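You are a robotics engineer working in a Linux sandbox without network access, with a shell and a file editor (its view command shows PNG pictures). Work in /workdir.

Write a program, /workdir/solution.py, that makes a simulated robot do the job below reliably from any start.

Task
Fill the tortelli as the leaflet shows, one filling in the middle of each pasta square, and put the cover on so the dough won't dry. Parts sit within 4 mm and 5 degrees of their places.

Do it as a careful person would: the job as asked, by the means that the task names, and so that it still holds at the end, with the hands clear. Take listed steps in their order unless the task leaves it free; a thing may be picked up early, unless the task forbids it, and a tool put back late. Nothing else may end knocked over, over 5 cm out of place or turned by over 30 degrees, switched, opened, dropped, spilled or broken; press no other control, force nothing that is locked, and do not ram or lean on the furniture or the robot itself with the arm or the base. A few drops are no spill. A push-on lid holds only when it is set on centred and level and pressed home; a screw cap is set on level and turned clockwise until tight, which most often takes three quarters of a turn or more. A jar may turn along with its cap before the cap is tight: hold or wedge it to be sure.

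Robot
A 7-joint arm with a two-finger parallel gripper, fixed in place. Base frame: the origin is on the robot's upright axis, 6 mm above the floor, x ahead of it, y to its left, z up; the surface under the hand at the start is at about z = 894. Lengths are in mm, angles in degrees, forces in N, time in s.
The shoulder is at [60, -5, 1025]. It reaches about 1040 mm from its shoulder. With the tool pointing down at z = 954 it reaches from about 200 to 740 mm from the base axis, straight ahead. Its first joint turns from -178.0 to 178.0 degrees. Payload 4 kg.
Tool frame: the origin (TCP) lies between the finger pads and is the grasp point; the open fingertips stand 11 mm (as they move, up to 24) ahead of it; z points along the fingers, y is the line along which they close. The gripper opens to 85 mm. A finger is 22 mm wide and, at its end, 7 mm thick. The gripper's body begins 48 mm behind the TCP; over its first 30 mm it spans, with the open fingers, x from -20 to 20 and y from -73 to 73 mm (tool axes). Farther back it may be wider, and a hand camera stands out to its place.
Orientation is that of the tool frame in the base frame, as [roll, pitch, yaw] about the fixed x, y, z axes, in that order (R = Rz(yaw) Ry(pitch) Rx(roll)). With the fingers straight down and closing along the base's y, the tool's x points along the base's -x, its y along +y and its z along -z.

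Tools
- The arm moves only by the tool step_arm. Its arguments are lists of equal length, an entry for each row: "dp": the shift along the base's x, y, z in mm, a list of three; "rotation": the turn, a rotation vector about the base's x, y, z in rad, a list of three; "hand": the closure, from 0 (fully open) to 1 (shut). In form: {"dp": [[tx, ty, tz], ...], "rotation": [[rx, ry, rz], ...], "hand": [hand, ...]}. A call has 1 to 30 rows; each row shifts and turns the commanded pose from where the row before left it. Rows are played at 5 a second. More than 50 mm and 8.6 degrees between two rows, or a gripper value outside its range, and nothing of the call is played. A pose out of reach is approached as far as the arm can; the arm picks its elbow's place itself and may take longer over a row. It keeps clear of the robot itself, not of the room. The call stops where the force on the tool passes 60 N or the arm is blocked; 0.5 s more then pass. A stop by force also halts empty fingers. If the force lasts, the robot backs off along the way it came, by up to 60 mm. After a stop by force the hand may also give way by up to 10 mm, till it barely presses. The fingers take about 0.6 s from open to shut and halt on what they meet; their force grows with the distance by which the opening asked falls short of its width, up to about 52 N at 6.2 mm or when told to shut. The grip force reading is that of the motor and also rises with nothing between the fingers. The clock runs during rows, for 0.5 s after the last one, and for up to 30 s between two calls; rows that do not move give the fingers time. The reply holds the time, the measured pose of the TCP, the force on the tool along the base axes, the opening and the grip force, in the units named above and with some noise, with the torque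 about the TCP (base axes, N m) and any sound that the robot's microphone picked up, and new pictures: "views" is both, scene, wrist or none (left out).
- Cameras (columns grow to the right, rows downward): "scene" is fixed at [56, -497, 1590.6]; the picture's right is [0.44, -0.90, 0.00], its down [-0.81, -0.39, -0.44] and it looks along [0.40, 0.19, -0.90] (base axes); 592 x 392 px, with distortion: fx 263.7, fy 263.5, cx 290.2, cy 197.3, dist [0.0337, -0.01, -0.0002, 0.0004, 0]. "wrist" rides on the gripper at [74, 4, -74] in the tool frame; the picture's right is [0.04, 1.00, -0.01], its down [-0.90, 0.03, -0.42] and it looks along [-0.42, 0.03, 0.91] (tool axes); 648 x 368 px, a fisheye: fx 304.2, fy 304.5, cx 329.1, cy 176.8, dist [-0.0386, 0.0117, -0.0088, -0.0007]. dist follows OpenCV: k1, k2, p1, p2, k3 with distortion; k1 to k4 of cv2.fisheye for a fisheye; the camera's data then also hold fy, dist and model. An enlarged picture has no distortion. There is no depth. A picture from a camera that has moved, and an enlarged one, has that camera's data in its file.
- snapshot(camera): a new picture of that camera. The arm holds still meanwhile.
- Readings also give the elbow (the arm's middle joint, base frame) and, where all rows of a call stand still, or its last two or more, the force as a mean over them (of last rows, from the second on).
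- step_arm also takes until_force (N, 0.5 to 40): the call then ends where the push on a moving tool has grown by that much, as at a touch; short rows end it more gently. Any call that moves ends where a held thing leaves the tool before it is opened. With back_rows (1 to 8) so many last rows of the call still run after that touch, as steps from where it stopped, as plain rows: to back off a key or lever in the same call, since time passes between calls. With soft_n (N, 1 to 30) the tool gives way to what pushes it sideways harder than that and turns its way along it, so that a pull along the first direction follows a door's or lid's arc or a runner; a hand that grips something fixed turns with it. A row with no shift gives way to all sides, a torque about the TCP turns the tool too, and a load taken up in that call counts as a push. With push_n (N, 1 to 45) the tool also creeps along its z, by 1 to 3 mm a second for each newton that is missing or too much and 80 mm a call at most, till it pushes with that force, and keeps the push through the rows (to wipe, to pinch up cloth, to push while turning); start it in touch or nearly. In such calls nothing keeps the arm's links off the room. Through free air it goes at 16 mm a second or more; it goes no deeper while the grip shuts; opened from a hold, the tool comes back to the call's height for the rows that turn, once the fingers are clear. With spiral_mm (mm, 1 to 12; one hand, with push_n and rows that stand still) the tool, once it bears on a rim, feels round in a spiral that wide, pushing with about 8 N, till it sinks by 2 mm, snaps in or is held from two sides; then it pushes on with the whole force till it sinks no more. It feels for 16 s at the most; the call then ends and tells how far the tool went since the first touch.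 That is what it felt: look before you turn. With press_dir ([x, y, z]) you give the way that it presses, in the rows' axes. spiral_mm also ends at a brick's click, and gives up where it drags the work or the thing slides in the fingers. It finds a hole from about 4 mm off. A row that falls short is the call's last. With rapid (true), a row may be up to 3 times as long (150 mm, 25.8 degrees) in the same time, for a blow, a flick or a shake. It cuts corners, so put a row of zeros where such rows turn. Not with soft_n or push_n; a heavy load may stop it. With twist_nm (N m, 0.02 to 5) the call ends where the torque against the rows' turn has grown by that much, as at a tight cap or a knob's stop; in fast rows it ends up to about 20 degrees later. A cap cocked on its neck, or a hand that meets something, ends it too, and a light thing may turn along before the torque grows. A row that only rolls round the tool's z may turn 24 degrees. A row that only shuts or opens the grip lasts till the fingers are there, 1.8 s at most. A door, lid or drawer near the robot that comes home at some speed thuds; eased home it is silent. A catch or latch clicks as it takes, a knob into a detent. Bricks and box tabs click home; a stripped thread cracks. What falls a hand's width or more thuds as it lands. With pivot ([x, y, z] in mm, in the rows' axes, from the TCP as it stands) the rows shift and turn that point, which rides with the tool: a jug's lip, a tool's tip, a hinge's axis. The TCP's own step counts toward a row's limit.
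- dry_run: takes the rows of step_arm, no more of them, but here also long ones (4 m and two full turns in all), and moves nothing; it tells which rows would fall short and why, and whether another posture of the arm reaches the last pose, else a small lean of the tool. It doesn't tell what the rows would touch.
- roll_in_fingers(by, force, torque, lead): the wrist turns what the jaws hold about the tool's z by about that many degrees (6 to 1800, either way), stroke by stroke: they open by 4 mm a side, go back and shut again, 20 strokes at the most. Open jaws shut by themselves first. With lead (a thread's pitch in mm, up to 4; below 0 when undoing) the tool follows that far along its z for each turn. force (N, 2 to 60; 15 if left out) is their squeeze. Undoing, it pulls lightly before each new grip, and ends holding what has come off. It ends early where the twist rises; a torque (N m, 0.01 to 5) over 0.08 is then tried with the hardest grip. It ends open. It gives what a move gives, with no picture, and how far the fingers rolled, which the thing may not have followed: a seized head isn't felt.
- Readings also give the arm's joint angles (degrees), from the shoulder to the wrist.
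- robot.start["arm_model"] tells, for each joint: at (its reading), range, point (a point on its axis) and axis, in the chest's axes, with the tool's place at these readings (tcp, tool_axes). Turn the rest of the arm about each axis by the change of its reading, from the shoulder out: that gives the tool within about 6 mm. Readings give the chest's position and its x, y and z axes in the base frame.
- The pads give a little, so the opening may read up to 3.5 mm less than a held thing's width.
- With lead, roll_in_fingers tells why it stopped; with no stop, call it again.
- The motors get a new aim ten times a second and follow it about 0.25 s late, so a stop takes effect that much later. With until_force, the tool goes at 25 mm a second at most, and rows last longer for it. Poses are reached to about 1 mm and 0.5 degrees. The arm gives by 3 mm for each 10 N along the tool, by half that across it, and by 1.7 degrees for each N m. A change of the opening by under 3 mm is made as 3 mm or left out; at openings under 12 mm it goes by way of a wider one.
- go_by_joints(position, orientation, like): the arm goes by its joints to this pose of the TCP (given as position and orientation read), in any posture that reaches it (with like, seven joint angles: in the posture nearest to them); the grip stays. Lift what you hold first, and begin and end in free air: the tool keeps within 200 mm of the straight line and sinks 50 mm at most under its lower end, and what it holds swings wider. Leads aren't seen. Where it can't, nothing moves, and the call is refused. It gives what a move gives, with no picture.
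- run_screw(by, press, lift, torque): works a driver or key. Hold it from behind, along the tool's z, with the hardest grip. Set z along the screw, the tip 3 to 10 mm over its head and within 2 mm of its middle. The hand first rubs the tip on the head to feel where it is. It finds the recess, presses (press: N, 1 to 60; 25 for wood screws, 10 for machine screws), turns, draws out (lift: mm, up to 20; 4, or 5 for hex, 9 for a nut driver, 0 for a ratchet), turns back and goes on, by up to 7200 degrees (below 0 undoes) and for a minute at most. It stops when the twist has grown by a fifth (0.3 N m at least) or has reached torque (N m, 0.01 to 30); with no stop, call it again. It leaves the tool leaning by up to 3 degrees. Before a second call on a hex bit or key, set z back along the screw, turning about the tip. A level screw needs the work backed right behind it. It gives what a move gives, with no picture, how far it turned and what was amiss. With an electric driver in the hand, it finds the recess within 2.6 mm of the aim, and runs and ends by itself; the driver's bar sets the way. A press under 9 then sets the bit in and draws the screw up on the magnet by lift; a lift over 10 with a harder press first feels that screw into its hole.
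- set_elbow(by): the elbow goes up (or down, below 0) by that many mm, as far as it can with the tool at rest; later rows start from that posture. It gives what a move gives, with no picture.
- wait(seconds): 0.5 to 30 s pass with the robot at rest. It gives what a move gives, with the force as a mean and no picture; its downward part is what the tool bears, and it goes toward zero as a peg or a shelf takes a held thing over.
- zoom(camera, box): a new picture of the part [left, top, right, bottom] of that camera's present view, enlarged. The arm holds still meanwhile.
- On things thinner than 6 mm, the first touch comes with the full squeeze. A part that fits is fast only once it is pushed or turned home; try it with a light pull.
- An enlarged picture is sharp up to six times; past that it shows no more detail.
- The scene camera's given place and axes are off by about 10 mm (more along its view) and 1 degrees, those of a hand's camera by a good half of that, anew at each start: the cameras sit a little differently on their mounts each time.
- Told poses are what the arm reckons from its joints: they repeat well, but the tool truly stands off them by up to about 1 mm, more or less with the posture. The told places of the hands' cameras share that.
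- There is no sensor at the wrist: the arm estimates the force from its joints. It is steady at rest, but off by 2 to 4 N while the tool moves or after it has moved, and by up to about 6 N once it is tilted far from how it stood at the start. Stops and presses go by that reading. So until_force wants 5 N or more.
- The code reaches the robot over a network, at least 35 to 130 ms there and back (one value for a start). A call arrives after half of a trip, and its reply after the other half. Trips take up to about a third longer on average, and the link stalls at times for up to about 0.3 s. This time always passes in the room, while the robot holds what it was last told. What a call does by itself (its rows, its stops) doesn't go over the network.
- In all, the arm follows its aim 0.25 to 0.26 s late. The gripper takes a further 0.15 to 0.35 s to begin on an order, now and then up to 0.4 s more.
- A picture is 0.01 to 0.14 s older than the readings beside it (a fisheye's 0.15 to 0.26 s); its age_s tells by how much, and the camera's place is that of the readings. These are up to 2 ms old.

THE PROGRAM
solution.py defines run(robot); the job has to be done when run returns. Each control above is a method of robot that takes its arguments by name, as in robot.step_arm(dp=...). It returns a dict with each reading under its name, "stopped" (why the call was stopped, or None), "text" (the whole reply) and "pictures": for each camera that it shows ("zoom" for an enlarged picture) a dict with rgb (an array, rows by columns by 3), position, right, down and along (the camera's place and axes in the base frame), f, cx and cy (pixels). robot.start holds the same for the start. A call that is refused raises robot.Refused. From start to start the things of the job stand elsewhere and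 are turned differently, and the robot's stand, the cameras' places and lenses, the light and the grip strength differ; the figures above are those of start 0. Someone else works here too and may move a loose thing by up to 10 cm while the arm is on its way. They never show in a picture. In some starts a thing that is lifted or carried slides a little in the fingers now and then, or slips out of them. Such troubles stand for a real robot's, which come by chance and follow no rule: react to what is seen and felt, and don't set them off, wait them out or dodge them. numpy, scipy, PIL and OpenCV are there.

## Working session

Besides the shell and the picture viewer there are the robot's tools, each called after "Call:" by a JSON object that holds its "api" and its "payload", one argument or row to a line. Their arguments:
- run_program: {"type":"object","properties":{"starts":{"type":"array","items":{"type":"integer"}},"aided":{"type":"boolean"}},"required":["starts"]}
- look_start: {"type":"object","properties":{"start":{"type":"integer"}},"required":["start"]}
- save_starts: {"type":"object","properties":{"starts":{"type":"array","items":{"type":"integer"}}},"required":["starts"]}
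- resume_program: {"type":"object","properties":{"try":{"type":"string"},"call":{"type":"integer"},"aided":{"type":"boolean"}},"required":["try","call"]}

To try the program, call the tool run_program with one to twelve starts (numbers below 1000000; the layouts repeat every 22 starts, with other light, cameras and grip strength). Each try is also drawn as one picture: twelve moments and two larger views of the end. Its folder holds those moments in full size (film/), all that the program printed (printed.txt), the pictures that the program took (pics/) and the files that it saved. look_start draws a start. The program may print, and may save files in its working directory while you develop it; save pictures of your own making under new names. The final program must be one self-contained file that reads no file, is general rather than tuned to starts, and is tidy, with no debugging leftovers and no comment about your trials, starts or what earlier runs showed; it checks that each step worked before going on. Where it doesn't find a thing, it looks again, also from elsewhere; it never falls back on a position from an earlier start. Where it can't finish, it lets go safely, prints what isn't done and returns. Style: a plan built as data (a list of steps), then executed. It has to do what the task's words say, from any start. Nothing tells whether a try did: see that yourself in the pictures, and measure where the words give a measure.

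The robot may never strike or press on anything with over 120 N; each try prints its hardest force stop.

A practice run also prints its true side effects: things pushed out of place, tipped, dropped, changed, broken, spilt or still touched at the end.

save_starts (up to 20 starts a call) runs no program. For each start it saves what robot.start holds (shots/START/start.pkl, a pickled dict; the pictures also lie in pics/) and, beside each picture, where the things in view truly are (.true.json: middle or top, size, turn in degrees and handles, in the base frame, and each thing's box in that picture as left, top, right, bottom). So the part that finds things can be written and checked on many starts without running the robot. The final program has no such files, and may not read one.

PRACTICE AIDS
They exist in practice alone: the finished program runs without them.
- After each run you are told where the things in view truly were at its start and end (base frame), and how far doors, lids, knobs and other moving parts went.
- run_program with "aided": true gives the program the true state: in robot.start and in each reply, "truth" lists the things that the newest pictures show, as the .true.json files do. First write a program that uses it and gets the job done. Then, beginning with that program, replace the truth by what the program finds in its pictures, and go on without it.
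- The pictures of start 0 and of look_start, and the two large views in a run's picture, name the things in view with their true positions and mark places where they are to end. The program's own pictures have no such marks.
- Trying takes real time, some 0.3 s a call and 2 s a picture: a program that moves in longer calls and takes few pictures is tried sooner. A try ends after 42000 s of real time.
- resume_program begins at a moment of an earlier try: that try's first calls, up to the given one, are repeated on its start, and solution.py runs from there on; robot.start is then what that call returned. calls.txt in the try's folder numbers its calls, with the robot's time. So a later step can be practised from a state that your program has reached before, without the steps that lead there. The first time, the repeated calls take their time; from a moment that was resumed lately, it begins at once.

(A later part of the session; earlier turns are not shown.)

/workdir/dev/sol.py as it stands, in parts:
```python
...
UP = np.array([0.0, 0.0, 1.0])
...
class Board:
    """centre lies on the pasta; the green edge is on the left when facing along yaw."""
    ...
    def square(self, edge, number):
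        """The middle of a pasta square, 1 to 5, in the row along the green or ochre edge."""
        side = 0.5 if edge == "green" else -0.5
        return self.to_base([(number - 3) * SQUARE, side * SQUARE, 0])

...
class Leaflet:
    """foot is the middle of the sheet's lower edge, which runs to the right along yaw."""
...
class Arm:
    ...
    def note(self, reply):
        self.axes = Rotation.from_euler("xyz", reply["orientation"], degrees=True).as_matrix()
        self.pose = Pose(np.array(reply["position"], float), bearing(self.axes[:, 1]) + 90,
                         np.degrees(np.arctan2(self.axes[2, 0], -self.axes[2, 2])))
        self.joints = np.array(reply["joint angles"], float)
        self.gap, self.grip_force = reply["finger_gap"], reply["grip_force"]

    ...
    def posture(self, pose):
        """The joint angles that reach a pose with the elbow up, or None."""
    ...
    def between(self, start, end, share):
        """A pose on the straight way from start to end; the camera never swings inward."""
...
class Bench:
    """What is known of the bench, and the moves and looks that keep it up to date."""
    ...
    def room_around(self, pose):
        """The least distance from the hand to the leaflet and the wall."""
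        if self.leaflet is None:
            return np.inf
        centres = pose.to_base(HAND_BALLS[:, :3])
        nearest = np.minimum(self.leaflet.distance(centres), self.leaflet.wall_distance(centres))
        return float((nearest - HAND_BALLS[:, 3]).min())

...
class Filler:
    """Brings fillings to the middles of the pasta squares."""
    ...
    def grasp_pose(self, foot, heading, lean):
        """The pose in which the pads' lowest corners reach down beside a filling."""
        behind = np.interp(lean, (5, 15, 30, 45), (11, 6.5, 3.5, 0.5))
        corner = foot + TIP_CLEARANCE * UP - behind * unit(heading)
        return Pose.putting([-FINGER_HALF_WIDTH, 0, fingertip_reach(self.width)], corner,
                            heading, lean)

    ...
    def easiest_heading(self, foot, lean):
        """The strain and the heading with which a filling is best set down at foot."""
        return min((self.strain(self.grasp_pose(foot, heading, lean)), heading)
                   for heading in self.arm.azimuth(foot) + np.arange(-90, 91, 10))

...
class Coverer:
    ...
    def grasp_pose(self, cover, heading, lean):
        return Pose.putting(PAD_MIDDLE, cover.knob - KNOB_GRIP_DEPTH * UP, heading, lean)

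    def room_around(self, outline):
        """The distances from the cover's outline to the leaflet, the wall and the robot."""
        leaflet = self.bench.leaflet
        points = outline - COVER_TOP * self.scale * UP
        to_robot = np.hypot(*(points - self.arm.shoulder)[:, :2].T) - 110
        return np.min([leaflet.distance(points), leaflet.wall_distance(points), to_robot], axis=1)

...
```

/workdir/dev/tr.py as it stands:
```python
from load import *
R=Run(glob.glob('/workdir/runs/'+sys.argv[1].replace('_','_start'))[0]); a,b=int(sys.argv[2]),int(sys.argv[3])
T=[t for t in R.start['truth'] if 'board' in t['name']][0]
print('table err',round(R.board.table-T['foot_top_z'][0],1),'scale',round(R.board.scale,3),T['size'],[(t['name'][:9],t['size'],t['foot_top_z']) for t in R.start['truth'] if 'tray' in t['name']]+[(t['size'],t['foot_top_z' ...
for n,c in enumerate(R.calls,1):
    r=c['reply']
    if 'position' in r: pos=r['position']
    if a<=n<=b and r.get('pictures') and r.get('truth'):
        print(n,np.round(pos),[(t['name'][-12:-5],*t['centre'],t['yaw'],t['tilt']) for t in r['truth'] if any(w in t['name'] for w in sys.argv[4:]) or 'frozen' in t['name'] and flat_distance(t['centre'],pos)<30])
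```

```bash
cd /workdir && cat src/j_coverer.py src/k_plan.py
```

```text
# ------------------------------------------------------ putting the cover on

PAD_MIDDLE, KNOB_GRIP_DEPTH = np.array([0.0, 0.0, 10.0]), 7.0
COVER_LIFT = 55.0
# Farther from its shoulder the arm lacks the strength to lift the cover.
LIFTING_REACH = 860.0


class Coverer:
    """Carries the cover by its knob and seats it between the board's rims."""

    def __init__(self, bench):
        self.bench, self.arm, self.eye = bench, bench.arm, bench.eye
        self.scale, self.reach = bench.board.scale, LIFTING_REACH
        self.lowest = bench.table + KNOB_TOP * self.scale
        self.cover = self.parking = None
        self.failed = []

    @property
    def seat(self):
        """The cover as it is to end."""
        board = self.bench.board
        return Cover(board.to_base([0, 0, LINER_TOP + KNOB_TOP - PASTA_TOP]), board.yaw, self.scale)

    def lies_clear(self):
        return self.cover.rim.gap_to(self.bench.board.rim) > -RIM_WIDTH

    def beside_board(self, picture):
        """Blank out the board and the leaflet, whose lines would pass for the cover's edges."""
        rim = self.bench.board.rim
        outline = replace(rim, half=rim.half + 1).outline(8)
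        picture.hide(np.vstack([outline, outline - RIM_TOP * UP]))
        return self.bench.past_leaflet(picture)

    def knob_at_rest(self, picture, near):
        """The knob of a cover that has been put down; on the bench its height is known."""
        top = fit_knob(picture, near, self.scale)
        if top is not None and top[2] < self.lowest + 4:
            return meet_level(picture.origin, top - picture.origin, self.lowest)
        return top

    def identify(self, near):
        """The cover whose knob a new picture shows near a place, or None."""
        picture = self.eye.zoom(near, 440)
        knob = self.knob_at_rest(picture, near)
        if knob is None:
            return None
        cover, framing = fit_cover(self.beside_board(picture), knob, self.scale)
        print('COVER', knob.round(1), round(cover.yaw, 1), DEBUG['tilt'], DEBUG['score'])  # DEBUG
        if self.bench.board.rim.beyond(knob) < -30:
            return cover if framing > 5 else replace(self.seat, knob=knob)
        return cover if framing > 9 else None

    def locate(self):
        """Search the bench for the cover."""
        bench = self.bench
        self.arm.set_opening(FULL_GAP)
        bench.back_off()
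        bench.locate_leaflet()
        for picture in itertools.chain(bench.sweep(50), bench.sweep(30), bench.sweep(65)):
            for knob in find_knobs(picture, self.lowest, self.scale)[:3]:
                cover = self.identify(knob)
                if cover:
                    bench.view(cover.knob, 240, lean=30)
                    return self.identify(cover.knob) or cover
        raise GiveUp("the cover is nowhere to be seen")

    def grasp_pose(self, cover, heading, lean):
        return Pose.putting(PAD_MIDDLE, cover.knob - KNOB_GRIP_DEPTH * UP, heading, lean)

    def room_around(self, outline):
        """The distances from the cover's outline to the leaflet, the wall and the robot."""
        leaflet = self.bench.leaflet
        points = outline - COVER_TOP * self.scale * UP
        to_robot = np.hypot(*(points - self.arm.shoulder)[:, :2].T) - 110
        return np.min([leaflet.distance(points), leaflet.wall_distance(points), to_robot], axis=1)

    def route(self, start, end, cover):
        """Poses that take a cover, held at start, to end clear of the leaflet; or None."""
        outline = start.to_tool(cover.rim.outline(20))
        margins = np.min([self.room_around(pose.to_base(outline)) - 2 for pose in (start, end)],
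                         axis=0, initial=30)

        def is_free(route):
            poses = (self.arm.between(a, b, share) for a, b in zip([start] + route, route)
                     for share in np.linspace(0.05, 0.95, 16))
            return all((self.room_around(pose.to_base(outline)) > margins).all()
                       and self.bench.allows(pose, 10) for pose in poses)

        out = unit(self.bench.leaflet.yaw - 90)
        for first, last in sorted(itertools.product((0, 40, 80, 130, 190, 260), repeat=2), key=sum):
            route = [pose.shifted(by * out) for pose, by in ((start, first), (end, last)) if by]
            if is_free(route + [end]):
                return route + [end]
        return None

    def choose(self, cover, goal):
        """The heading and lean to take the cover with, and the turn that brings it to goal."""
        bench, turn = self.bench, wrap(goal.yaw - cover.yaw, 180)
        radial = self.arm.azimuth(cover.knob)
        options = []
        for heading, lean, turn in itertools.product(
                radial + np.arange(-90, 91, 5), range(20, 77, 4), (turn, wrap(turn + 180))):
            ends = (self.grasp_pose(cover, heading, lean),
                    self.grasp_pose(goal, heading + turn, lean))
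            poses = [pose.shifted(by * UP) for by in (COVER_LIFT, 0) for pose in ends]
            off_radial = np.array([heading - radial, heading + turn - self.arm.azimuth(goal.knob)])
            if abs(off_radial[1]) < 110 and all(map(bench.allows, poses)):
                cost = (abs(lean - 28) + (off_radial ** 2).sum() / 200
                        + 10 * sum(not bench.is_easy(pose) for pose in poses)
                        + 40 * sum(abs(heading - other[0]) < 12 and abs(lean - other[1]) < 6
                                   for other in self.failed))
                options.append((cost, heading, lean, turn, poses[:2]))
        lifted = replace(cover, knob=cover.knob + COVER_LIFT * UP)
        for _, heading, lean, turn, ends in sorted(options, key=lambda option: option[0])[:60]:
            if self.route(*ends, lifted):
                return heading, lean, turn
        raise GiveUp("the arm can't move the cover from where it lies")

    def pick(self, goal):
        """Grip the cover's knob. Returns the pose that brings the cover to goal, or None."""
        arm, expected = self.arm, self.cover
        heading, lean, turn = self.choose(expected, goal)
        print('KNOB', round(heading - self.arm.azimuth(expected.knob)), lean, round(turn))  # DEBUG
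        arm.opening = FULL_GAP
        if not self.bench.travel(self.grasp_pose(expected, heading, lean).shifted(COVER_LIFT * UP)):
            self.failed.append((heading, lean))
            self.bench.back_off()
            return None
        knob = self.knob_at_rest(self.eye.zoom(expected.knob, 150), expected.knob)
        print('HOVER', None if knob is None else (knob - expected.knob).round(1))  # DEBUG
        if knob is None or flat_distance(knob, expected.knob) > 6:
            self.cover = None
            return None
        self.cover = replace(expected, knob=knob)
        pose = self.grasp_pose(self.cover, heading, lean)
        arm.move(pose.shifted(28 * UP), 120)
        arm.opening = 55
        arm.feel(pose, 25, 8)
        if arm.is_at(pose):
            arm.set_opening(0)
        if arm.opening == 0 and arm.holds():
            in_hand = arm.pose.to_tool(knob) * [1, 0, 1]
            self.cover.knob = arm.pose.to_base(in_hand)
            return Pose.putting(in_hand, goal.knob, arm.pose.heading + turn, arm.pose.lean)
        self.failed.append((heading, lean))
        self.release()
        self.cover = None
        return None

    def haul(self, pose, speed=130):
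        """Move with the cover in the hand. False if the arm falls short or loses it."""
        arm, before = self.arm, self.arm.pose
        arrived = arm.move(pose, speed)
        self.cover = Cover(arm.pose.to_base(before.to_tool(self.cover.knob)),
                           self.cover.yaw + arm.pose.heading - before.heading, self.scale)
        return arrived and arm.holds()

    def lift(self):
        lifted = self.haul(self.arm.pose.shifted(COVER_LIFT * UP), 80)
        if self.arm.holds() and not lifted:
            self.reach -= 40
        return lifted

    def carry(self, end):
        """Bring the lifted cover over the pose that is to set it down."""
        route = self.route(self.arm.pose, end.shifted(COVER_LIFT * UP), self.cover)
        return bool(route) and all(map(self.haul, route))

    def lower(self, pose):
        """Lower the held cover until it bears. Returns how far short of pose that is."""
        arm = self.arm
        if arm.pose.at[2] > pose.at[2] + 25:
            arm.feel(pose.shifted(20 * UP), 25, 8)
        for _ in range(2):
            if arm.pose.at[2] > pose.at[2] + 1.5:
                arm.feel(pose.shifted(-4 * UP), 10, 6)
                print('DOWN', (arm.pose.at - pose.at).round(1), round(wrap(arm.pose.heading - pose.heading), 2))  # DEBUG
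        return arm.pose.at[2] - pose.at[2]

    def release(self):
        self.arm.set_opening(55)
        self.arm.opening = FULL_GAP
        self.arm.rise(COVER_LIFT)

    def put_down(self, end):
        """Put the cover down, if it is still in the hand, at end or as near as it gets."""
        arm = self.arm
        if arm.holds() and flat_distance(arm.pose.at, end.at) > 10:
            self.carry(end)
        if arm.holds():
            self.lower(replace(arm.pose, at=at_height(arm.pose.at, end.at[2])))
        self.release()
        self.cover = None

    def nearer_place(self):
        """Where the cover can be slid to, by the shortest way, to be within lifting reach."""
        cover, board = self.cover, self.bench.board.rim

        def room(shift):
            rim = replace(cover, knob=cover.knob + shift).rim
            return np.array([rim.gap_to(board), *self.room_around(rim.outline(20))])

        needed = np.minimum([15, 25, 25, 25], room(0) - 2)
        inward = self.arm.azimuth(cover.knob) + 180
        turns = sorted(range(-70, 71, 5), key=abs)
        for length, turn in itertools.product(range(20, 330, 10), turns):
            shift = length * unit(inward + turn)
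            if (flat_distance(cover.knob + shift, self.arm.shoulder) < self.reach - 20 and all(
                    (room(share * shift) > needed).all() for share in np.linspace(0.1, 1, 10))):
                return replace(cover, knob=cover.knob + shift)
        raise GiveUp("the cover lies too far away")

    def draw_near(self):
        end = self.pick(self.nearer_place())
        if end:
            self.arm.rise(2)
            self.arm.feel(end.shifted(2 * UP), 25, 12)
            self.put_down(replace(end, at=at_height(self.arm.pose.at, end.at[2])))

    def sees_board(self, picture):
        """Is the board still in its place? Glare on the cover may hide its grid."""
        return self.bench.track_board(picture) or bare_share(picture, self.bench.board) < 0.08

    def line_up(self):
        """Bring the held cover over its seat by sight. Returns the pose that seats it, or None."""
        arm = self.arm
        for _ in range(4):
            picture = self.eye.zoom(self.cover.knob, 400)
            knob = fit_knob(picture, self.cover.knob, self.scale)
            print('HAND', None if knob is None else (knob - self.cover.knob).round(1), end=' ')  # DEBUG
            knob = self.cover.knob if knob is None else knob
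            picture.hide(knob + 18 * spokes(np.arange(0, 360, 45)) @ np.eye(2, 3))
            if not self.sees_board(picture):
                print('NO BOARD', DEBUG.get('fit'))  # DEBUG
                return None
            was = self.cover.yaw  # DEBUG
            self.cover, _ = fit_cover(self.beside_board(picture), knob, self.scale, self.cover.yaw,
                                      arm.axes[:, 1])
            turn = wrap(self.seat.yaw - self.cover.yaw, 180)
            pose = Pose.putting(arm.pose.to_tool(self.cover.levelled_knob), self.seat.knob,
                                arm.pose.heading + turn, arm.pose.lean)
            print(round(self.cover.yaw - was, 2), DEBUG['tilt'], DEBUG['score'], DEBUG['fit'], 'fix', (pose.at - arm.pose.at).round(1), round(turn, 2))  # DEBUG
            if abs(turn) < 0.6 and flat_distance(pose.at, arm.pose.at) < 2.5:
                break
            if not self.haul(replace(pose, at=at_height(pose.at, arm.pose.at[2])), 60):
                return None
        return pose

    def lower_into_seat(self):
        """False, with the cover up again, if it can't be brought down to the board's rims."""
        pose = self.line_up()
        over = self.arm.pose
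        if pose and self.lower(pose) < 14 and self.arm.holds():
            return True
        self.arm.move(over, 80)
        return False

    def is_seated(self):
        """Sight the knob from two sides: it stands higher where the cover lies on a rim."""
        planes, offsets = [], []
        for lean in (55, 5):
            self.bench.view(self.seat.knob, 220, lean=lean)
            picture = self.eye.zoom(self.seat.knob, 380)
            knob = fit_knob(picture, self.seat.knob, self.scale)
            if knob is None:
                self.cover = None
                raise Setback
            self.bench.track_board(picture)
            planes.append(picture.plane_through(knob))
            offsets.append(planes[-1] @ (knob - self.seat.knob))
            print('SIGHT', round(self.arm.pose.lean), (knob - self.seat.knob).round(1), DEBUG['fit'])  # DEBUG
        offset = np.linalg.lstsq(np.vstack(planes), np.hstack(offsets), rcond=None)[0]
        print('SEAT', offset.round(1))  # DEBUG
        self.cover = replace(self.seat, knob=self.seat.knob + offset)
        return offset[2] < 2.0 and np.hypot(*offset[:2]) < 3.8

    def clear_board(self):
        """One go at getting the cover off the board. True once it is seen lying beside it."""
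        if self.parking is None:
            return True
        self.cover = self.cover or self.locate()
        if self.lies_clear():
            return True
        end = self.pick(self.parking)
        if end:
            grip = self.arm.pose
            self.put_down(end if self.lift() else grip)
        return False

    def put_on(self):
        """One go at covering the board. True if the cover is then seen in its seat."""
        self.cover = self.cover or self.locate()
        if flat_distance(self.cover.knob, self.arm.shoulder) > self.reach:
            self.draw_near()
            return False
        if self.lies_clear():
            self.parking = self.cover
        end = self.pick(self.seat)
        if end is None:
            return False
        grip = self.arm.pose
        if not (self.lift() and self.carry(end) and self.lower_into_seat()):
            self.put_down(grip)
            raise Setback
        self.release()
        return self.is_seated()


# ------------------------------------------------------------------ the plan

@dataclass
class Step:
    """attempt(*arguments) has one go at the goal and tells whether it was seen to be met."""
    goal: str
    attempt: Callable
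    arguments: tuple = ()
    tries_left: int = 14
    done: bool = False
    trouble: str = "it didn't work out"


def make_plan(bench, recipe):
    """The steps for a recipe, which lists a kind of filling and an edge for each row."""
    filler, coverer = Filler(bench), Coverer(bench)

    def fill(*square):
        filled = filler.fill(*square)
        check.done = check.done and filled
        return filled

    def filled_squares():
        return [step.arguments for step in fills if step.done]

    def look_through_cover():
        if filler.lost_under_cover(filled_squares()):
            print('UNDERCOVER')  # DEBUG
            raise Setback
        return True

    def reopen_misfilled():
        wrong = filler.misfilled(filled_squares())
        for step in fills:
            step.done = step.done and step.arguments not in wrong
        return True

    fills = []
    for kind, edge in recipe:
        far_first = sorted(range(1, 6), key=lambda number: -flat_distance(
            bench.board.square(edge, number), bench.arm.shoulder))
        fills += [Step(f"a {kind} filling on square {number} along the {edge} edge",
                       fill, (kind, edge, number)) for number in far_first]
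    check = Step("a check of the fillings", reopen_misfilled)
    return [Step("the board uncovered for filling", coverer.clear_board), *fills, check,
            Step("the cover on the board", coverer.put_on),
            Step("a check of the fillings under the cover", look_through_cover, tries_left=2)]


def execute(plan, bench):
    """Work on the first open step until none is left; a setback opens the checks again."""
    while step := next((step for step in plan if step.tries_left and not step.done), None):
        step.tries_left -= 1
        try:
            step.done = step.attempt(*step.arguments)
        except Setback:
            for check in plan:
                check.done = check.done and bool(check.arguments)
        except (GiveUp, bench.robot.Refused) as trouble:
            print('TROUBLE', trouble)  # DEBUG
            step.tries_left, step.trouble = step.tries_left // 4, str(trouble)
            bench.let_go()


def run(robot):
    bench = Bench(robot)
    try:
        bench.board = bench.spot_board()
        bench.locate_leaflet()
        bench.calibrate()
        plan = make_plan(bench, bench.read_leaflet())
    except (GiveUp, robot.Refused) as trouble:
        print(f"Not done: the fillings and the cover ({trouble}).")
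        return
    execute(plan, bench)
    bench.let_go()
    for step in plan:
        if not step.done:
            print(f"Not done: {step.goal} ({step.trouble}).")
    if all(step.done for step in plan):
        print("Done: the tortelli are filled and covered.")
```

```bash
cd /workdir && W=170 dev/lg.sh 026_127 | head -90; cat dev/lg.sh; ls runs | tail -12; ls runs/026_127 | head
```

```text
16: CAL [-4.2  0.7  2. ] [-0.75  0.31 -0.13] Board(centre=array([686.31990213, 105.96618602, 907.94225912]), yaw=(-124.34869362712054), scale=(0.9282024348535908)) 0.0537
27: GRASP chickpea green 1 [487.3 428.5 905.2] 25 15 0 11
32: GRIP 0.7 0.2 0.1
34: GRIP 0.9 0.4 1.8
37: LOOKAGAIN
46: PLACED [ 0.4 -0.4  0. ]
46: GRASP chickpea green 2 [455.5 384.3 905.2] 0 5 0 2
51: GRIP 0.7 0.2 1.0
53: TROUBLE the square is taken or out of reach
60: GRASP chickpea green 2 [455.9 384.  905.2] 0 5 0 2
65: GRIP 0.7 0.2 0.0
67: GRIP 0.9 0.4 1.6
69: TROUBLE the square is taken or out of reach
76: GRASP chickpea green 3 [456.6 383.9 905.2] 0 0 0 0
81: GRIP 0.7 0.2 0.2
83: GRIP 0.9 0.4 0.0
85: GRIP 1.1 0.6 2.7
93: PLACED [1.1 0.1 0. ]
93: GRASP chickpea green 4 [401.7 343.1 905.2] 0 0 0 0
98: GRIP 0.7 0.2 0.4
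100: GRIP 0.9 0.4 0.5
102: GRIP 1.0 0.5 0.5
104: GRIP 1.1 0.6 0.1
106: GRIP 1.3 0.4 1.8
114: PLACED [-0.1 -1.9  0. ]
114: GRASP chickpea green 5 [395.5 230.1 905.2] 15 0 0 2
119: GRIP 0.7 0.2 1.0
127: PLACED [-0.6 -0.8  0. ]
127: GRASP spinach ochre 1 [399.5 386.  905.2] 0 10 0 4
132: GRIP 0.7 0.2 0.0
134: GRIP 0.9 0.4 0.1
136: GRIP 1.1 0.6 0.1
138: GRIP 1.3 0.4 2.4
146: PLACED [ 0.9 -1.5  0. ]
146: GRASP spinach ochre 2 [464.  324.9 905.2] -25 0 0 5
151: GRIP 0.7 -0.2 0.7
153: GRIP 0.8 -0.1 0.1
155: GRIP 1.0 0.1 0.0
157: GRIP 1.2 0.3 0.1
159: GRIP 1.4 0.5 0.2
161: GRIP 1.6 0.3 2.4
169: PLACED [ 0.6 -0.3  0. ]
169: GRASP spinach ochre 3 [448.3 281.8 905.2] -15 0 0 4
174: GRIP 0.7 0.2 0.5
176: GRIP 0.8 0.3 0.1
178: GRIP 1.0 0.5 0.0
180: GRIP 1.2 0.3 2.3
188: PLACED [-0.1 -0.2  0. ]
188: GRASP spinach ochre 4 [346.1 300.4 905.2] -45 30 0 45
193: GRIP 0.7 -0.2 0.3
195: GRIP 0.9 0.0 0.4
197: GRIP 1.1 0.2 0.0
199: GRIP 1.3 0.4 0.1
201: GRIP 1.5 0.2 2.8
209: PLACED [ 0.  -0.4  0. ]
209: GRASP spinach ochre 5 [405.2 463.9 905.2] -70 0 -16 68
219: GRASP spinach ochre 5 [403.2 447.2 905.2] -70 0 0 7
224: GRIP 0.7 0.2 0.5
226: GRIP 0.8 0.3 0.1
228: GRIP 1.0 0.5 2.4
236: PLACED [-0.2 -0.5  0. ]
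240: MISFILLED []
251: COVER [878.1 -58.  964.6] 72.3 [-0.2  0.2] 19.0
253: COVER [877.7 -56.8 964.6] 72.2 [-0.3  0.2] 20.2
253: KNOB 10 28 -16
255: HOVER [-0.6 -0.5  0. ]
261: HAND [ 0.4 -0.4  0.1] -0.1 [0.3 0.2] 12.8 (105, 105, 105, , (0.0)) fix [ -1.4   0.3 -55.6] -0.2
263: DOWN [0.1 0.4 4.1] -0.33
264: DOWN [ 0.6 -0.1  4.3] 0.06
268: SIGHT 40 [1.7 0.1 1.9] (157, 155, 172, , (0.05))
270: SIGHT 5 [1.2 0.  4.7] (178, 178, 188, , (0.05))
270: SEAT [ 1.  -0.   3.6]
270: KNOB 0 28 0
272: HOVER [-0.4 -0.1 -0.3]
278: HAND [-0.  -0.7  0.9] 0.11 [-1.  -0.2] 8.3 (97, 97, 97, , (0.0)) fix [  0.5   1.  -56. ] 0.03
280: DOWN [0.8 0.2 4. ] 0.02
281: DOWN [0.3 0.1 3.9] 0.02
285: SIGHT 40 [2.5 0.1 1.9] (156, 154, 173, , (0.05))
287: SIGHT 5 [1.9 0.  4.8] (179, 179, 188, , (0.05))
287: SEAT [ 1.7 -0.   3.7]
287: KNOB 0 28 0
289: HOVER [-0.7  0.2  0.9]
295: HAND [-0.1 -0.8 -0.8] 1.23 [ 0.2 -0.3] 7.9 (94, 94, 94, , (0.0)) fix [ -1.4   2.1 -54. ] -1.11
297: HAND [ 0.5 -0.4  0. ] 0.59 [0.4 0.8] 8.6 (98, 97, 98, , (0.0)) fix [ -0.4  -1.9 -54.8] -0.45
299: DOWN [ 0.1 -1.   8.4] -0.01
300: DOWN [ 0.3 -1.   8.3] -0.01
304: SIGHT 40 [ 0.6 -3.6  6.9] (164, 163, 174, , (0.03))
306: SIGHT 5 [ 0.3 -3.8  6.9] (177, 173, 188, , (0.07))
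306: SEAT [ 0.4 -3.7  7.4]
306: KNOB 0 28 0
#!/bin/bash
# lg.sh 022_45 [from to] : prints with call numbers; with range also the calls
f=/workdir/runs/${1/_/_start}/log.txt
if [ -z "$2" ]; then awk '/^[0-9]+ /{n=$1; next} {print n": "$0}' $f; else awk -v a=$2 -v b=$3 '/^[0-9]+ /{n=$1+0} n>=a&&n<=b' $f; fi | sed -E 's/np\.(True_|float64|False_)//g; s/ q\[[^]]*\]//; s#(execute|put_on|fill)/##g; s#/play##; s/stopped in row//; s/the force on the tool changed.*/FORCE/' | cut -c1-${W:-125}
025_start118
025_start119
025_start120
025_start121
026_start112
026_start114
026_start122
026_start123
026_start126
026_start127
026_start133
026_start135ls: cannot access 'runs/026_127': No such file or directory
```

```bash
cd /workdir && cat src/a_geometry.py src/f_cover.py; cat dev/devsolution.py
```

```text
"""Fill the tortelli board as its leaflet shows and put the cover on.

Lengths are in mm and angles in degrees, in the robot's base frame. The hand is
always held with its jaws closing level and its camera on the outer side, so a
pose is a place, a heading and a lean from the vertical.
"""
import itertools
from dataclasses import dataclass, replace
from functools import cached_property
from typing import Callable

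import cv2
import numpy as np
from scipy.ndimage import gaussian_filter1d
from scipy.optimize import least_squares
from scipy.spatial.transform import Rotation

UP = np.array([0.0, 0.0, 1.0])


class GiveUp(Exception):
    """A step can't be done."""


class Setback(Exception):
    """Something has happened that may have undone earlier steps."""


# ------------------------------------------------------------------ geometry

def unit(angle):
    """The level unit vector with this bearing."""
    return np.array([np.cos(np.radians(angle)), np.sin(np.radians(angle)), 0.0])


def bearing(vector):
    return float(np.degrees(np.arctan2(vector[1], vector[0])))


def wrap(angle, period=360.0):
    return (angle + period / 2) % period - period / 2


def flat_distance(a, b):
    return float(np.hypot(a[0] - b[0], a[1] - b[1]))


def at_height(point, z):
    return np.array([point[0], point[1], z], float)


def level_axes(yaw):
    return np.column_stack([unit(yaw), unit(yaw + 90), UP])


def normalised(vectors):
    return vectors / np.linalg.norm(vectors, axis=-1, keepdims=True)


def meet_level(origin, rays, z):
    """Where rays from origin meet the level plane at z."""
    return origin + rays * ((z - origin[..., 2:]) / rays[..., 2:])


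def plane_grid(centre, across, along, half_width, half_height, pitch):
    """Points of a regular grid on a plane, as rows by columns by 3."""
    u = np.arange(-half_width, half_width + pitch / 2, pitch)
    v = np.arange(-half_height, half_height + pitch / 2, pitch)
    return centre + u[None, :, None] * across + v[:, None, None] * along


def spokes(angles):
    """Unit vectors in a plane, as an n by 2 array."""
    return np.column_stack([np.cos(np.radians(angles)), np.sin(np.radians(angles))])


def fit_circle(points, radius, slack):
    """Centre and radius of the circle that most points lie on, and how many do."""
    def misses(x):
        return np.linalg.norm(points - x[:2], axis=1) - x[2]

    circle = [0.0, 0.0, radius]
    for spread in (3 * slack, slack / 2):
        circle = least_squares(misses, circle, loss="cauchy", f_scale=spread).x
    return circle[:2], circle[2], int((np.abs(misses(circle)) < slack).sum())


@dataclass
class Rim:
    """A low wall round a level rectangle; centre is at the height of its top."""
    centre: np.ndarray
    yaw: float
    half: np.ndarray
    wall: float = 0.0

    def beyond(self, points):
        """How far points lie outside the wall's outer face."""
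        own = (np.asarray(points, float) - self.centre) @ level_axes(self.yaw)
        return (np.abs(own[..., :2]) - self.half).max(-1)

    def distance(self, points):
        return np.abs(self.beyond(points) + self.wall / 2) - self.wall / 2

    def outline(self, per_side=1):
        corners = np.array([[1, 1], [-1, 1], [-1, -1], [1, -1], [1, 1]]) * self.half
        own = np.linspace(corners[:-1], corners[1:], per_side, endpoint=False).reshape(-1, 2)
        return self.centre + own @ level_axes(self.yaw)[:, :2].T

    def gap_to(self, other):
        return float(min(self.beyond(other.outline(20)).min(), other.beyond(self.outline()).min()))


@dataclass
class Pose:
    """A pose of the hand: its fingers lean from straight down towards heading."""
    at: np.ndarray
    heading: float
    lean: float

    @property
    def axes(self):
        ch, sh = np.cos(np.radians(self.heading)), np.sin(np.radians(self.heading))
        cl, sl = np.cos(np.radians(self.lean)), np.sin(np.radians(self.lean))
        return np.array([[cl * ch, sh, sl * ch], [cl * sh, -ch, sl * sh], [sl, 0.0, -cl]])

    def shifted(self, by):
        return replace(self, at=self.at + by)

    def to_base(self, points):
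        return self.at + np.asarray(points, float) @ self.axes.T

    def to_tool(self, points):
        return (np.asarray(points, float) - self.at) @ self.axes

    @classmethod
    def putting(cls, tool_point, place, heading, lean):
        """The pose that brings a point of the tool frame to a place."""
        pose = cls(np.asarray(place, float), heading, lean)
        return pose.shifted(-pose.axes @ tool_point)


FULL_GAP = 85.0
FINGER_HALF_WIDTH = 11.0


def fingertip_reach(gap):
    """How far the fingertips stand ahead of the TCP; they swing on 57 mm links."""
    def along(opening):
        return np.sqrt(57.0 ** 2 - (opening / 2 - 5) ** 2)
    return 11 + along(gap) - along(FULL_GAP)


# ----------------------------------------------------------------- the cover

COVER_HALF = np.array([185.5, 81.5])
COVER_TOP, KNOB_TOP, KNOB_RADIUS = 42.0, 68.3, 14.3
# Where the edges of the clear cover show: inside its outline, and under the knob's top.
COVER_EDGES = [(0.8, 27.5), (1.9, KNOB_TOP)]
# The knob's head and the flange under it: depth under the top, and radius.
KNOB_PROFILE = np.array([[depth, KNOB_RADIUS] for depth in np.linspace(1.1, 11.8, 8)]
                        + [[24.4, 12.3]])
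# The power of the brightness at which a blurred edge of the knob is steepest in its true place.
KNOB_EDGE_GAMMA = 1.6


@dataclass
class Cover:
    """knob is the middle of the knob's top; the cover's length runs along yaw."""
    knob: np.ndarray
    yaw: float
    scale: float
    tilt: tuple = (0.0, 0.0)

    @property
    def levelled_knob(self):
        """Where the knob would be if the cover were set level about the middle of its foot."""
        upright = KNOB_TOP * self.scale * UP
        turn = Rotation.from_euler("xyz", [*self.tilt, self.yaw], degrees=True)
        return self.knob - turn.apply(upright) + upright

    @property
    def rim(self):
        top = self.knob - (KNOB_TOP - COVER_TOP) * self.scale * UP
        return Rim(top, self.yaw, COVER_HALF * self.scale, COVER_HALF[1] * self.scale)


def trace_knob(picture, top, scale):
    """The rays that graze a dark knob whose top is about at the given place."""
    middle = top - 11 * scale * UP
    directions = spokes(np.arange(0, 360, 5)) @ picture.plane_through(middle)
    steps = np.arange(6, 30, 0.15) * scale
    blur = max(0.25, picture.mm_per_pixel(top)) / (steps[1] - steps[0])
    colours, seen = picture.sample(middle + steps[:, None] * directions[:, None])
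    light = np.minimum(colours.mean(2) / (np.median(colours[:, :15]) + 8), 5) ** KNOB_EDGE_GAMMA
    found, strength = peaks(gaussian_filter1d(light, blur, axis=1, order=1) * blur, steps)
    clear = (strength > 0.1) & (seen | (steps > found[:, None] + 0.5)).all(1)
    return middle + found[clear, None] * directions[clear] - picture.origin


def fit_knob(picture, top, scale):
    """The middle of the top of a dark knob that shows near a place, or None.

    The size of its outline tells how far away it is.
    """
    depths, radii = KNOB_PROFILE.T * scale

    def misses(place):
        hits = meet_level(picture.origin, rays[:, None], place[2] - depths[:, None])
        return (np.linalg.norm((hits - place)[..., :2], axis=2) - radii).min(1)

    supposed = np.linalg.norm(top - picture.origin)
    slack = max(0.3, 0.6 * picture.mm_per_pixel(top))
    for spread in (3.0, 2 * slack, slack / 2):
        rays = trace_knob(picture, top, scale)
        if len(rays) < 20:
            return None
        top = least_squares(lambda place: np.append(misses(place), 0.02 * (place - top)), top,
                            loss="cauchy", f_scale=spread).x
        if not 0.7 < np.linalg.norm(top - picture.origin) / supposed < 1.3:
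            return None
    agreeing = (np.abs(misses(top)) < slack).sum()
    DEBUG.update(knob=(agreeing, len(rays)), rays=rays, misses=misses(top))  # DEBUG
    return top if agreeing >= max(20, 0.55 * len(rays)) else None


def find_knobs(picture, lowest, scale):
    """The tops of the black knobs in a picture that are at about this height or a little over."""
    radius, pitch, reach = KNOB_RADIUS * scale, 2.5, 2.2 * (picture.origin[2] - lowest)
    points = plane_grid(at_height(picture.origin, lowest - radius / 2), unit(0), unit(90),
                        reach, reach, pitch)
    values, seen = picture.sample(points, picture.tints)
    window = cv2.getStructuringElement(cv2.MORPH_ELLIPSE, (int(4 * radius / pitch) | 1,) * 2)
    darkness = cv2.morphologyEx(values[..., 0], cv2.MORPH_BLACKHAT, window)
    black = seen & (darkness > 0.35) & ~kind_masks(values)["spinach"]
    tops = []
    for blob in blobs(smooth_mask(black, cv2.MORPH_OPEN, 5), 2 * (radius / pitch) ** 2):
        if np.ptp(blob, axis=0).max() * pitch < 6 * radius:
            middle = points[blob[:, 1], blob[:, 0]].mean(0)
            top = fit_knob(picture, at_height(middle, lowest), scale)
            if top is not None and -30 < top[2] - lowest < 55:
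                tops.append(top)
    return sorted(tops, key=lambda top: abs(top[2] - lowest))


def cover_edges(outward):
    """Points beside the cover's upper and lower edge, from its knob: pieces by points by 3."""
    pieces = []
    for (inset, depth), turn in itertools.product(COVER_EDGES, (0, 90, 180, 270)):
        across, along = COVER_HALF[::-1 if turn % 180 else 1]
        places = np.linspace(12 - along, along - 12, 6 * round(along / 18)).reshape(-1, 6, 1)
        pieces.append((across - inset + outward) * unit(turn) + places * unit(turn + 90)
                      - depth * UP)
    return np.concatenate(pieces)


def fit_cover(picture, knob, scale, expected_yaw=None, jaws=(0, 0, 0)):
    """The cover, level or a little tilted, whose faint edges frame a knob best; and how well.

    A held cover hardly tilts towards either of the jaws, which close along the given line.
    """
    values = picture.tints * np.float32([1, 5, 3])
    if expected_yaw is None:
        yaws, expected, doubt = np.arange(0, 180, 1.5), np.zeros(3), [0.3, 0.3, 0]
    else:
        yaws, expected, doubt = expected_yaw + np.arange(-12, 13), [0, 0, expected_yaw], 0.3

    def framing(angles, width):
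        blurred = cv2.GaussianBlur(values, (0, 0), 0.5 * width / picture.mm_per_pixel(knob))
        turns = Rotation.from_euler("xyz", angles, degrees=True).inv().as_matrix()
        sides = scale * np.array([cover_edges(width), cover_edges(-width)])
        both, seen = picture.sample(knob + sides.reshape(-1, 3) @ turns, blurred)
        shape = (len(angles), *sides.shape[:3], -1)
        steps = np.diff(both.reshape(shape), axis=1)[:, 0] * seen.reshape(shape).all(1)
        contrast = np.linalg.norm(np.clip(steps, -0.15, 0.15).mean(2), axis=2)
        return (np.tanh((contrast / 0.16) ** 2).sum(1)
                - np.linalg.norm((angles - expected) * doubt, axis=1)
                - np.degrees(turns[:, 2] @ jaws) ** 2)

    def refined(angles):
        around = np.array(list(itertools.product(range(-2, 3), repeat=3))) * [2, 1, 1]
        for step, width in ((0.6, 3.0), (0.3, 2.0), (0.15, 1.5), (0.07, 1.5)):
            scores = framing(angles + step * around, width)
            angles = angles + step * around[scores.argmax()]
        return scores.max(), angles[2], angles[0], angles[1]

    rough = np.array(list(itertools.product((-3, 0, 3), np.arange(-4.5, 5, 1.5), yaws)))
    rough_scores = np.concatenate([framing(part, 4.0) for part in np.split(rough, 21)])
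    score, yaw, *tilt = max(map(refined, rough[np.argsort(-rough_scores)[:4]]))
    DEBUG.update(tilt=np.round(tilt, 1), score=round(score - np.median(rough_scores), 1))  # DEBUG
    return Cover(knob, float(yaw), scale, tuple(tilt)), float(score - np.median(rough_scores))


import sys; sys.path.insert(0,'/workdir/dev')
import sol,hook
def run(robot): hook.record(robot,sol.run)
```

```bash
cd /workdir && W=220 dev/lg.sh 026_127 44 70; ls runs/026_start127; cat dev/hook.py | head -80
```

```text
44 set_down/set_opening t62.6 p[781.6,192.4,935.7] F[0.5,0.4,1.5] g34.8 
45 set_down/rise/move t64.0 p[781.2,192.1,981.6] F[-0.2,0.1,-3.1] g34.8 
46 look_at/look
PLACED [ 0.4 -0.4  0. ]
GRASP chickpea green 2 [455.5 384.3 905.2] 0 5 0 2
47 approach/travel/move t67.9 p[454.2,383.5,977.3] F[1.4,-0.7,0.4] g34.8 
48 approach/look_at/look
49 pick/straddle/move t69.4 p[454.1,383.3,950.7] F[0.6,-0.3,2.4] g34.8 
50 pick/straddle/feel t70.7 p[453.5,383.4,933.2] F[-0.2,-0.1,2.1] g34.8 
51 pick/grip/set_opening t71.7 p[453.5,383.4,933.1] F[-0.2,0.1,1.9] g28.4 
GRIP 0.7 0.2 1.0
52 pick/rise/move t73.1 p[453.8,383.5,978.1] F[0.4,0.1,-1.0] g28.4 
53 carry/travel/move t74.3 p[453.7,383.5,977.8] F[0.4,0.1,-0.9] g28.4 
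TROUBLE the square is taken or out of reach
54 let_go/feel t77.8 p[454.1,383.7,930.5] F[0.4,0.4,1.0] g28.4  14: FORCE
55 run/let_go/set_opening t79.4 p[454.1,383.7,930.6] F[0.4,0.3,1.1] g38.0 
56 let_go/rise/move t80.8 p[453.4,383.4,981.0] F[0.3,-0.9,-1.7] g38.0 
57 run/let_go/look
58 let_go/back_off/move t82.4 p[446.7,376.8,1091.0] F[0.0,-0.3,-0.7] g85.2 
59 back_off/overlook/swing/turn_joints t84.7 p[432.6,365.5,1201.0] F[-0.8,0.9,-0.9] g85.2 
60 let_go/back_off/overlook/rest t85.8 p[432.8,365.6,1201.2] F[-0.6,1.0,-0.9] g85.2 
GRASP chickpea green 2 [455.9 384.  905.2] 0 5 0 2
61 approach/travel/move t88.8 p[454.8,382.4,977.9] F[0.5,0.0,-0.1] g35.6 
62 approach/look_at/look
63 pick/straddle/move t90.2 p[454.2,382.8,950.9] F[0.5,1.3,0.4] g35.6 
64 pick/straddle/feel t91.6 p[454.4,382.4,932.6] F[-0.2,0.9,1.2] g35.6 
65 pick/grip/set_opening t92.6 p[454.3,382.8,933.2] F[-0.4,0.5,-0.2] g28.4 
GRIP 0.7 0.2 0.0
66 pick/grip/set_opening t93.8 p[454.3,382.8,933.3] F[-0.4,0.6,-0.2] g32.4 
67 pick/grip/set_opening t94.9 p[454.3,382.8,933.3] F[-0.4,0.5,-0.3] g28.4 
GRIP 0.9 0.4 1.6
68 pick/rise/move t96.3 p[453.7,382.7,977.8] F[-0.5,0.6,-0.4] g28.4 
69 carry/travel/move t97.6 p[453.6,382.6,977.5] F[-0.4,0.5,-0.5] g28.4 
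TROUBLE the square is taken or out of reach
70 let_go/feel t101.2 p[453.7,382.5,929.3] F[0.1,-0.4,2.1] g28.4  15: FORCE
calls.txt
data.pkl
film
film.png
log.txt
pics
printed.txt
solution.py
"""Development recorder: wraps the robot, logs calls and keeps replies."""
import pickle,numpy as np,io,contextlib,traceback,sys
class Spy:
    def __init__(s,robot):
        s._r=robot; s.start=robot.start; s.Refused=robot.Refused; s.calls=[]; s.tag=''; s.log=open('log.txt','w')
    def __getattr__(s,name):
        def call(**kw):
            st=[f.name for f in traceback.extract_stack() if f.filename.endswith('sol.py') and not f.name.startswith('<')]
            try: r=getattr(s._r,name)(**kw)
            except s.Refused as e: print('REFUSED',name,str(e)[:200],file=s.log); raise
            s.calls.append(dict(name=name,kw=kw,reply=r,stack=st,tag=s.tag))
            o=f"{len(s.calls)} {'/'.join(st[-4:])}"
            if 'position' in r: o+=f" t{r['time_s']} p{r['position']} q{np.round(r['joint angles']).astype(int).tolist()} F{r['contact_force']} g{r['finger_gap']} {(r['stopped'] or '')[:70]}"+''.join(f' {k}:{v}' for k,v in r.items() if 'sound' in k or 'heard' in k)
            elif name=='dry_run': o+=' '+r['text'][:300]
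            print(o.replace(', ',','),file=s.log,flush=True)
            return r
        return call
def record(robot,fn):
    spy=Spy(robot); out=sys.stdout
    import sol
    orig=sol.make_plan
    def mp(b,steps):
        spy.notes=dict(shift=b.eye.shift,turn=b.eye.turn,board=dict(vars(b.board)),leaflet=dict(vars(b.leaflet)),steps=steps); return orig(b,steps)
    sol.make_plan=mp
    try:
        with contextlib.redirect_stdout(spy.log): fn(spy)
        spy.snapshot(camera='scene'); spy.snapshot(camera='wrist')
    except Exception as e:
        traceback.print_exc(file=spy.log); print('EXC',repr(e)[:150])
    finally:
        sol.make_plan=orig; spy.log.close(); pickle.dump(dict(start=robot.start,calls=spy.calls,notes=spy.__dict__.get('notes')),open('data.pkl','wb'))
```

```bash
cd /workdir && cat src/d_leaflet.py | head -60; python dev/tr.py 026_127 255 330 cover board | cut -c1-200 | head -60
```

```text
# --------------------------------------------------------------- the leaflet

# Places on the sheet, in widths: to the right of its middle, and up from its foot.
SHEET_LEAN, SHEET_HEIGHT, SHEET_DEPTH = 30.0, 0.73, 0.46
PANEL_PITCH, DRAWING_HEIGHT = 0.319, 0.459
DRAWINGS = np.array([[n * PANEL_PITCH, DRAWING_HEIGHT] for n in (-1, 0, 1)])
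ICONS = DRAWINGS + [0.121, 0.164]


@dataclass
class Leaflet:
    """foot is the middle of the sheet's lower edge, which runs to the right along yaw."""
    foot: np.ndarray
    yaw: float
    width: float

    @property
    def axes(self):
        """To the right, up the sheet, out of the sheet."""
        lean = np.radians(SHEET_LEAN)
        up = np.sin(lean) * unit(self.yaw + 90) + np.cos(lean) * UP
        out = np.cos(lean) * unit(self.yaw - 90) + np.sin(lean) * UP
        return np.column_stack([unit(self.yaw), up, out])

    def to_base(self, places):
        return self.foot + self.width * np.asarray(places, float)[..., :2] @ self.axes[:, :2].T

    @property
    def sheet(self):
        return self.to_base(list(itertools.product(np.linspace(-0.51, 0.51, 9),
                                                   np.linspace(-0.01, SHEET_HEIGHT, 7))))

    def distance(self, points):
        """How far points are from the leaflet and its stand; below 0 inside."""
        right, up, out = np.moveaxis((points - self.foot) @ self.axes, -1, 0)
        beyond = [np.abs(right) - self.width / 2, up - SHEET_HEIGHT * self.width, out]
        return np.linalg.norm(np.maximum(beyond, 0), axis=0) + np.minimum(np.max(beyond, 0), 0)

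    def wall_distance(self, points):
        """How far points are in front of the stand's back, behind which the wall may be."""
        return SHEET_DEPTH * self.width - (points - self.foot) @ unit(self.yaw + 90)


def find_leaflet(picture, table):
    """The leaflet, known by its three coloured drawings and their icons, or None."""
    yellow = picture.tints[..., 2]
    window = np.ones((int(picture.focal[0] / 7),) * 2, np.uint8)
    paper = cv2.morphologyEx(cv2.GaussianBlur(yellow, (0, 0), 2), cv2.MORPH_OPEN, window)
    mask = smooth_mask((yellow - paper > 0.2) & (picture.usable > 0), cv2.MORPH_CLOSE, 3)
    spots = sorted(blobs(mask, 12), key=len, reverse=True)[:60]
    if len(spots) < 5:
        return None
    middles = np.array([spot.mean(0) for spot in spots])
    rays = picture.rays(middles)
    marks = np.vstack([DRAWINGS, ICONS[1:]])
    rise = DRAWING_HEIGHT * np.cos(np.radians(SHEET_LEAN))
    best = None
    for pair in itertools.permutations(np.flatnonzero(rays[:25, 2] < -0.1), 2):
        left, right = (rays[n] / -rays[n, 2] for n in pair)
        width_per_drop = np.linalg.norm(right - left) / (2 * PANEL_PITCH)
table err 1.2 scale 0.928 [359.0, 168.0, 13.0] [([29.0, 29.0, 21.0], [905.0, 926.0]), ([29.0, 29.0, 21.0], [905.0, 926.0])]
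255 [ 873.  -57. 1022.] [('rtelli ', 686.0, 106.0, 907.0, -125.0, 0), (' pasta ', 878.0, -57.0, 932.0, 72.0, 0)]
261 [ 682.  107. 1028.] [('rtelli ', 686.0, 106.0, 907.0, -125.0, 0), ('nach fi', 659.0, 123.0, 918.0, -74.0, 0), (' pasta ', 688.0, 106.0, 993.0, 56.0, 0)]
268 [ 592.   98. 1062.] [('rtelli ', 686.0, 106.0, 907.0, -125.0, 0), (' pasta ', 688.0, 105.0, 941.0, 55.0, 3)]
270 [ 661.  109. 1098.] [('rtelli ', 686.0, 106.0, 907.0, -125.0, 0), ('nach fi', 659.0, 123.0, 918.0, -74.0, 0), (' pasta ', 688.0, 105.0, 941.0, 55.0, 3)]
272 [ 683.  105. 1031.] [('rtelli ', 686.0, 106.0, 907.0, -125.0, 0), ('nach fi', 659.0, 123.0, 918.0, -74.0, 0), (' pasta ', 688.0, 105.0, 941.0, 55.0, 3)]
278 [ 681.  104. 1029.] [('rtelli ', 686.0, 106.0, 907.0, -125.0, 0), ('nach fi', 659.0, 123.0, 918.0, -74.0, 0), (' pasta ', 687.0, 104.0, 993.0, 55.0, 3)]
285 [ 591.   98. 1062.] [('rtelli ', 686.0, 106.0, 907.0, -125.0, 0), (' pasta ', 689.0, 105.0, 941.0, 55.0, 3)]
287 [ 660.  110. 1098.] [('rtelli ', 686.0, 106.0, 907.0, -125.0, 0), ('nach fi', 659.0, 123.0, 918.0, -74.0, 0), (' pasta ', 689.0, 105.0, 941.0, 55.0, 3)]
289 [ 684.  105. 1032.] [('rtelli ', 686.0, 106.0, 907.0, -125.0, 0), (' pasta ', 689.0, 105.0, 941.0, 55.0, 3)]
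295 [ 682.  104. 1027.] [('rtelli ', 686.0, 106.0, 907.0, -125.0, 0), (' pasta ', 688.0, 104.0, 991.0, 55.0, 3)]
297 [ 680.  107. 1028.] [('rtelli ', 686.0, 106.0, 907.0, -125.0, 0), ('nach fi', 659.0, 124.0, 918.0, -74.0, 0), (' pasta ', 686.0, 106.0, 992.0, 54.0, 3)]
304 [ 592.   97. 1062.] [('rtelli ', 686.0, 106.0, 907.0, -125.0, 0), (' pasta ', 686.0, 102.0, 945.0, 53.0, 0)]
306 [ 661.  110. 1099.] [('rtelli ', 686.0, 106.0, 907.0, -125.0, 0), ('nach fi', 659.0, 124.0, 918.0, -74.0, 0), (' pasta ', 686.0, 102.0, 945.0, 53.0, 0)]
308 [ 682.  101. 1035.] [('rtelli ', 686.0, 106.0, 907.0, -125.0, 0), (' pasta ', 686.0, 102.0, 945.0, 53.0, 0)]
314 [ 682.  106. 1027.] [('rtelli ', 686.0, 106.0, 907.0, -125.0, 0), ('nach fi', 659.0, 124.0, 918.0, -74.0, 0), (' pasta ', 687.0, 106.0, 992.0, 53.0, 1)]
316 [ 681.  105. 1028.] [('rtelli ', 686.0, 106.0, 907.0, -125.0, 0), ('nach fi', 659.0, 124.0, 918.0, -74.0, 0), (' pasta ', 686.0, 106.0, 992.0, 55.0, 0)]
322 [ 592.   98. 1062.] [('rtelli ', 686.0, 106.0, 907.0, -125.0, 0), (' pasta ', 686.0, 105.0, 937.0, 55.0, 0)]
324 [ 660.  110. 1098.] [('rtelli ', 686.0, 106.0, 907.0, -125.0, 0), ('nach fi', 659.0, 124.0, 918.0, -74.0, 0), (' pasta ', 686.0, 105.0, 937.0, 55.0, 0)]
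326 [ 603.  102. 1141.] [('rtelli ', 686.0, 106.0, 907.0, -125.0, 0), (' pasta ', 686.0, 105.0, 937.0, 55.0, 0)]
329 [ 573.   98. 1201.] [('rtelli ', 686.0, 106.0, 907.0, -125.0, 0), (' pasta ', 686.0, 105.0, 937.0, 55.0, 0)]
330 [ 573.   98. 1201.] [('rtelli ', 686.0, 106.0, 907.0, -125.0, 0), (' pasta ', 686.0, 105.0, 937.0, 55.0, 0)]
```

```bash
cd /workdir/dev && cat > /tmp/x.py <<'E'
import pickle,numpy as np,sol
from sol import *
d=pickle.load(open('../runs/026_start127/data.pkl','rb'))
class R: start=d['start']
b=Bench(R); n=d['notes']; b.board=Board(**n['board']); b.leaflet=Leaflet(**n['leaflet'])
b.arm.note(d['calls'][51]['reply'])
f=Filler(b); sq=b.board.square('green',2); print(sq,b.arm.pose, b.leaflet)
for lean in (0,5,b.arm.pose.lean,10): print(lean,f.easiest_heading(sq,lean))
h=f.easiest_heading(sq,b.arm.pose.lean)[1]
goal=f.grasp_pose(sq+45*UP,h,b.arm.pose.lean)
for s in np.linspace(0,1,11):
    p=b.arm.between(b.arm.pose,goal,s); print(p.at.round(),round(p.heading),b.arm.posture(p),b.room_around(p))
E
PYTHONPATH=.:$PYTHONPATH python /tmp/x.py
```

```text
[748.2603897  140.42235943 907.94225912] Pose(at=array([453.8, 383.5, 978.1]), heading=43.891980099476136, lean=np.float64(4.6000069761416285)) Leaflet(foot=array([803.46861149, 302.47491191, 901.16638135]), yaw=-34.43279109186494, width=np.float64(388.4326225763293))
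0 (inf, np.float64(-78.46849178132608))
5 (inf, np.float64(-78.46849178132608))
4.6000069761416285 (inf, np.float64(-78.46849178132608))
10 (np.float64(0.0), np.float64(11.531508218673915))
[454. 384. 978.] 44 [ 4.42573153e+01  3.22866509e+01  0.00000000e+00  7.50930461e+01
  3.15958156e-02  6.80203921e+01 -3.75984057e-01] 140.0646415545307
[483. 359. 978.] 32 [40.74241858 33.0643331   0.         73.6812823   0.77883275 68.7136503
 -9.34045708] 115.10990530739849
[513. 335. 979.] 19 [ 37.3046376   34.27399056   0.          71.49065976   1.50320924
  69.86312157 -18.34840189] 109.39477118002426
[542. 311. 979.] 7 [ 33.96042813  35.92545163   0.          68.47722889   2.18345475
  71.50130632 -27.39538626] 120.69470351594686
[571. 287. 979.] -5 [ 30.7218056   38.03869567   0.          64.56887219   2.80017992
  73.67604609 -36.4740018 ] 115.40206523762353
[601. 263. 979.] -17 [ 27.59646172  40.65289481   0.          59.64651263   3.33724576
  76.46002036 -45.57445638] 116.45336150248698
[630. 239. 980.] -30 [ 24.58828512  43.84471104   0.          53.50371756   3.78328382
  79.97271935 -54.68441724] 118.44380102489202
[660. 215. 980.] -42 [ 21.69813295  47.7726548    0.          45.74540299   4.13383229
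  84.43732406 -63.78591653] 121.41296884722126
[689. 191. 980.] -54 [ 18.92469816  52.82094125   0.          35.45453317   4.39683561
  90.36980713 -72.84069621] 125.3598013708741
[718. 166. 980.] -66 [ 16.26534633  60.48910749   0.          19.11968207   4.62764063
  99.75804353 -81.68783515] 130.23881528553747
[748. 142. 981.] -78 None 135.96217408087327
```

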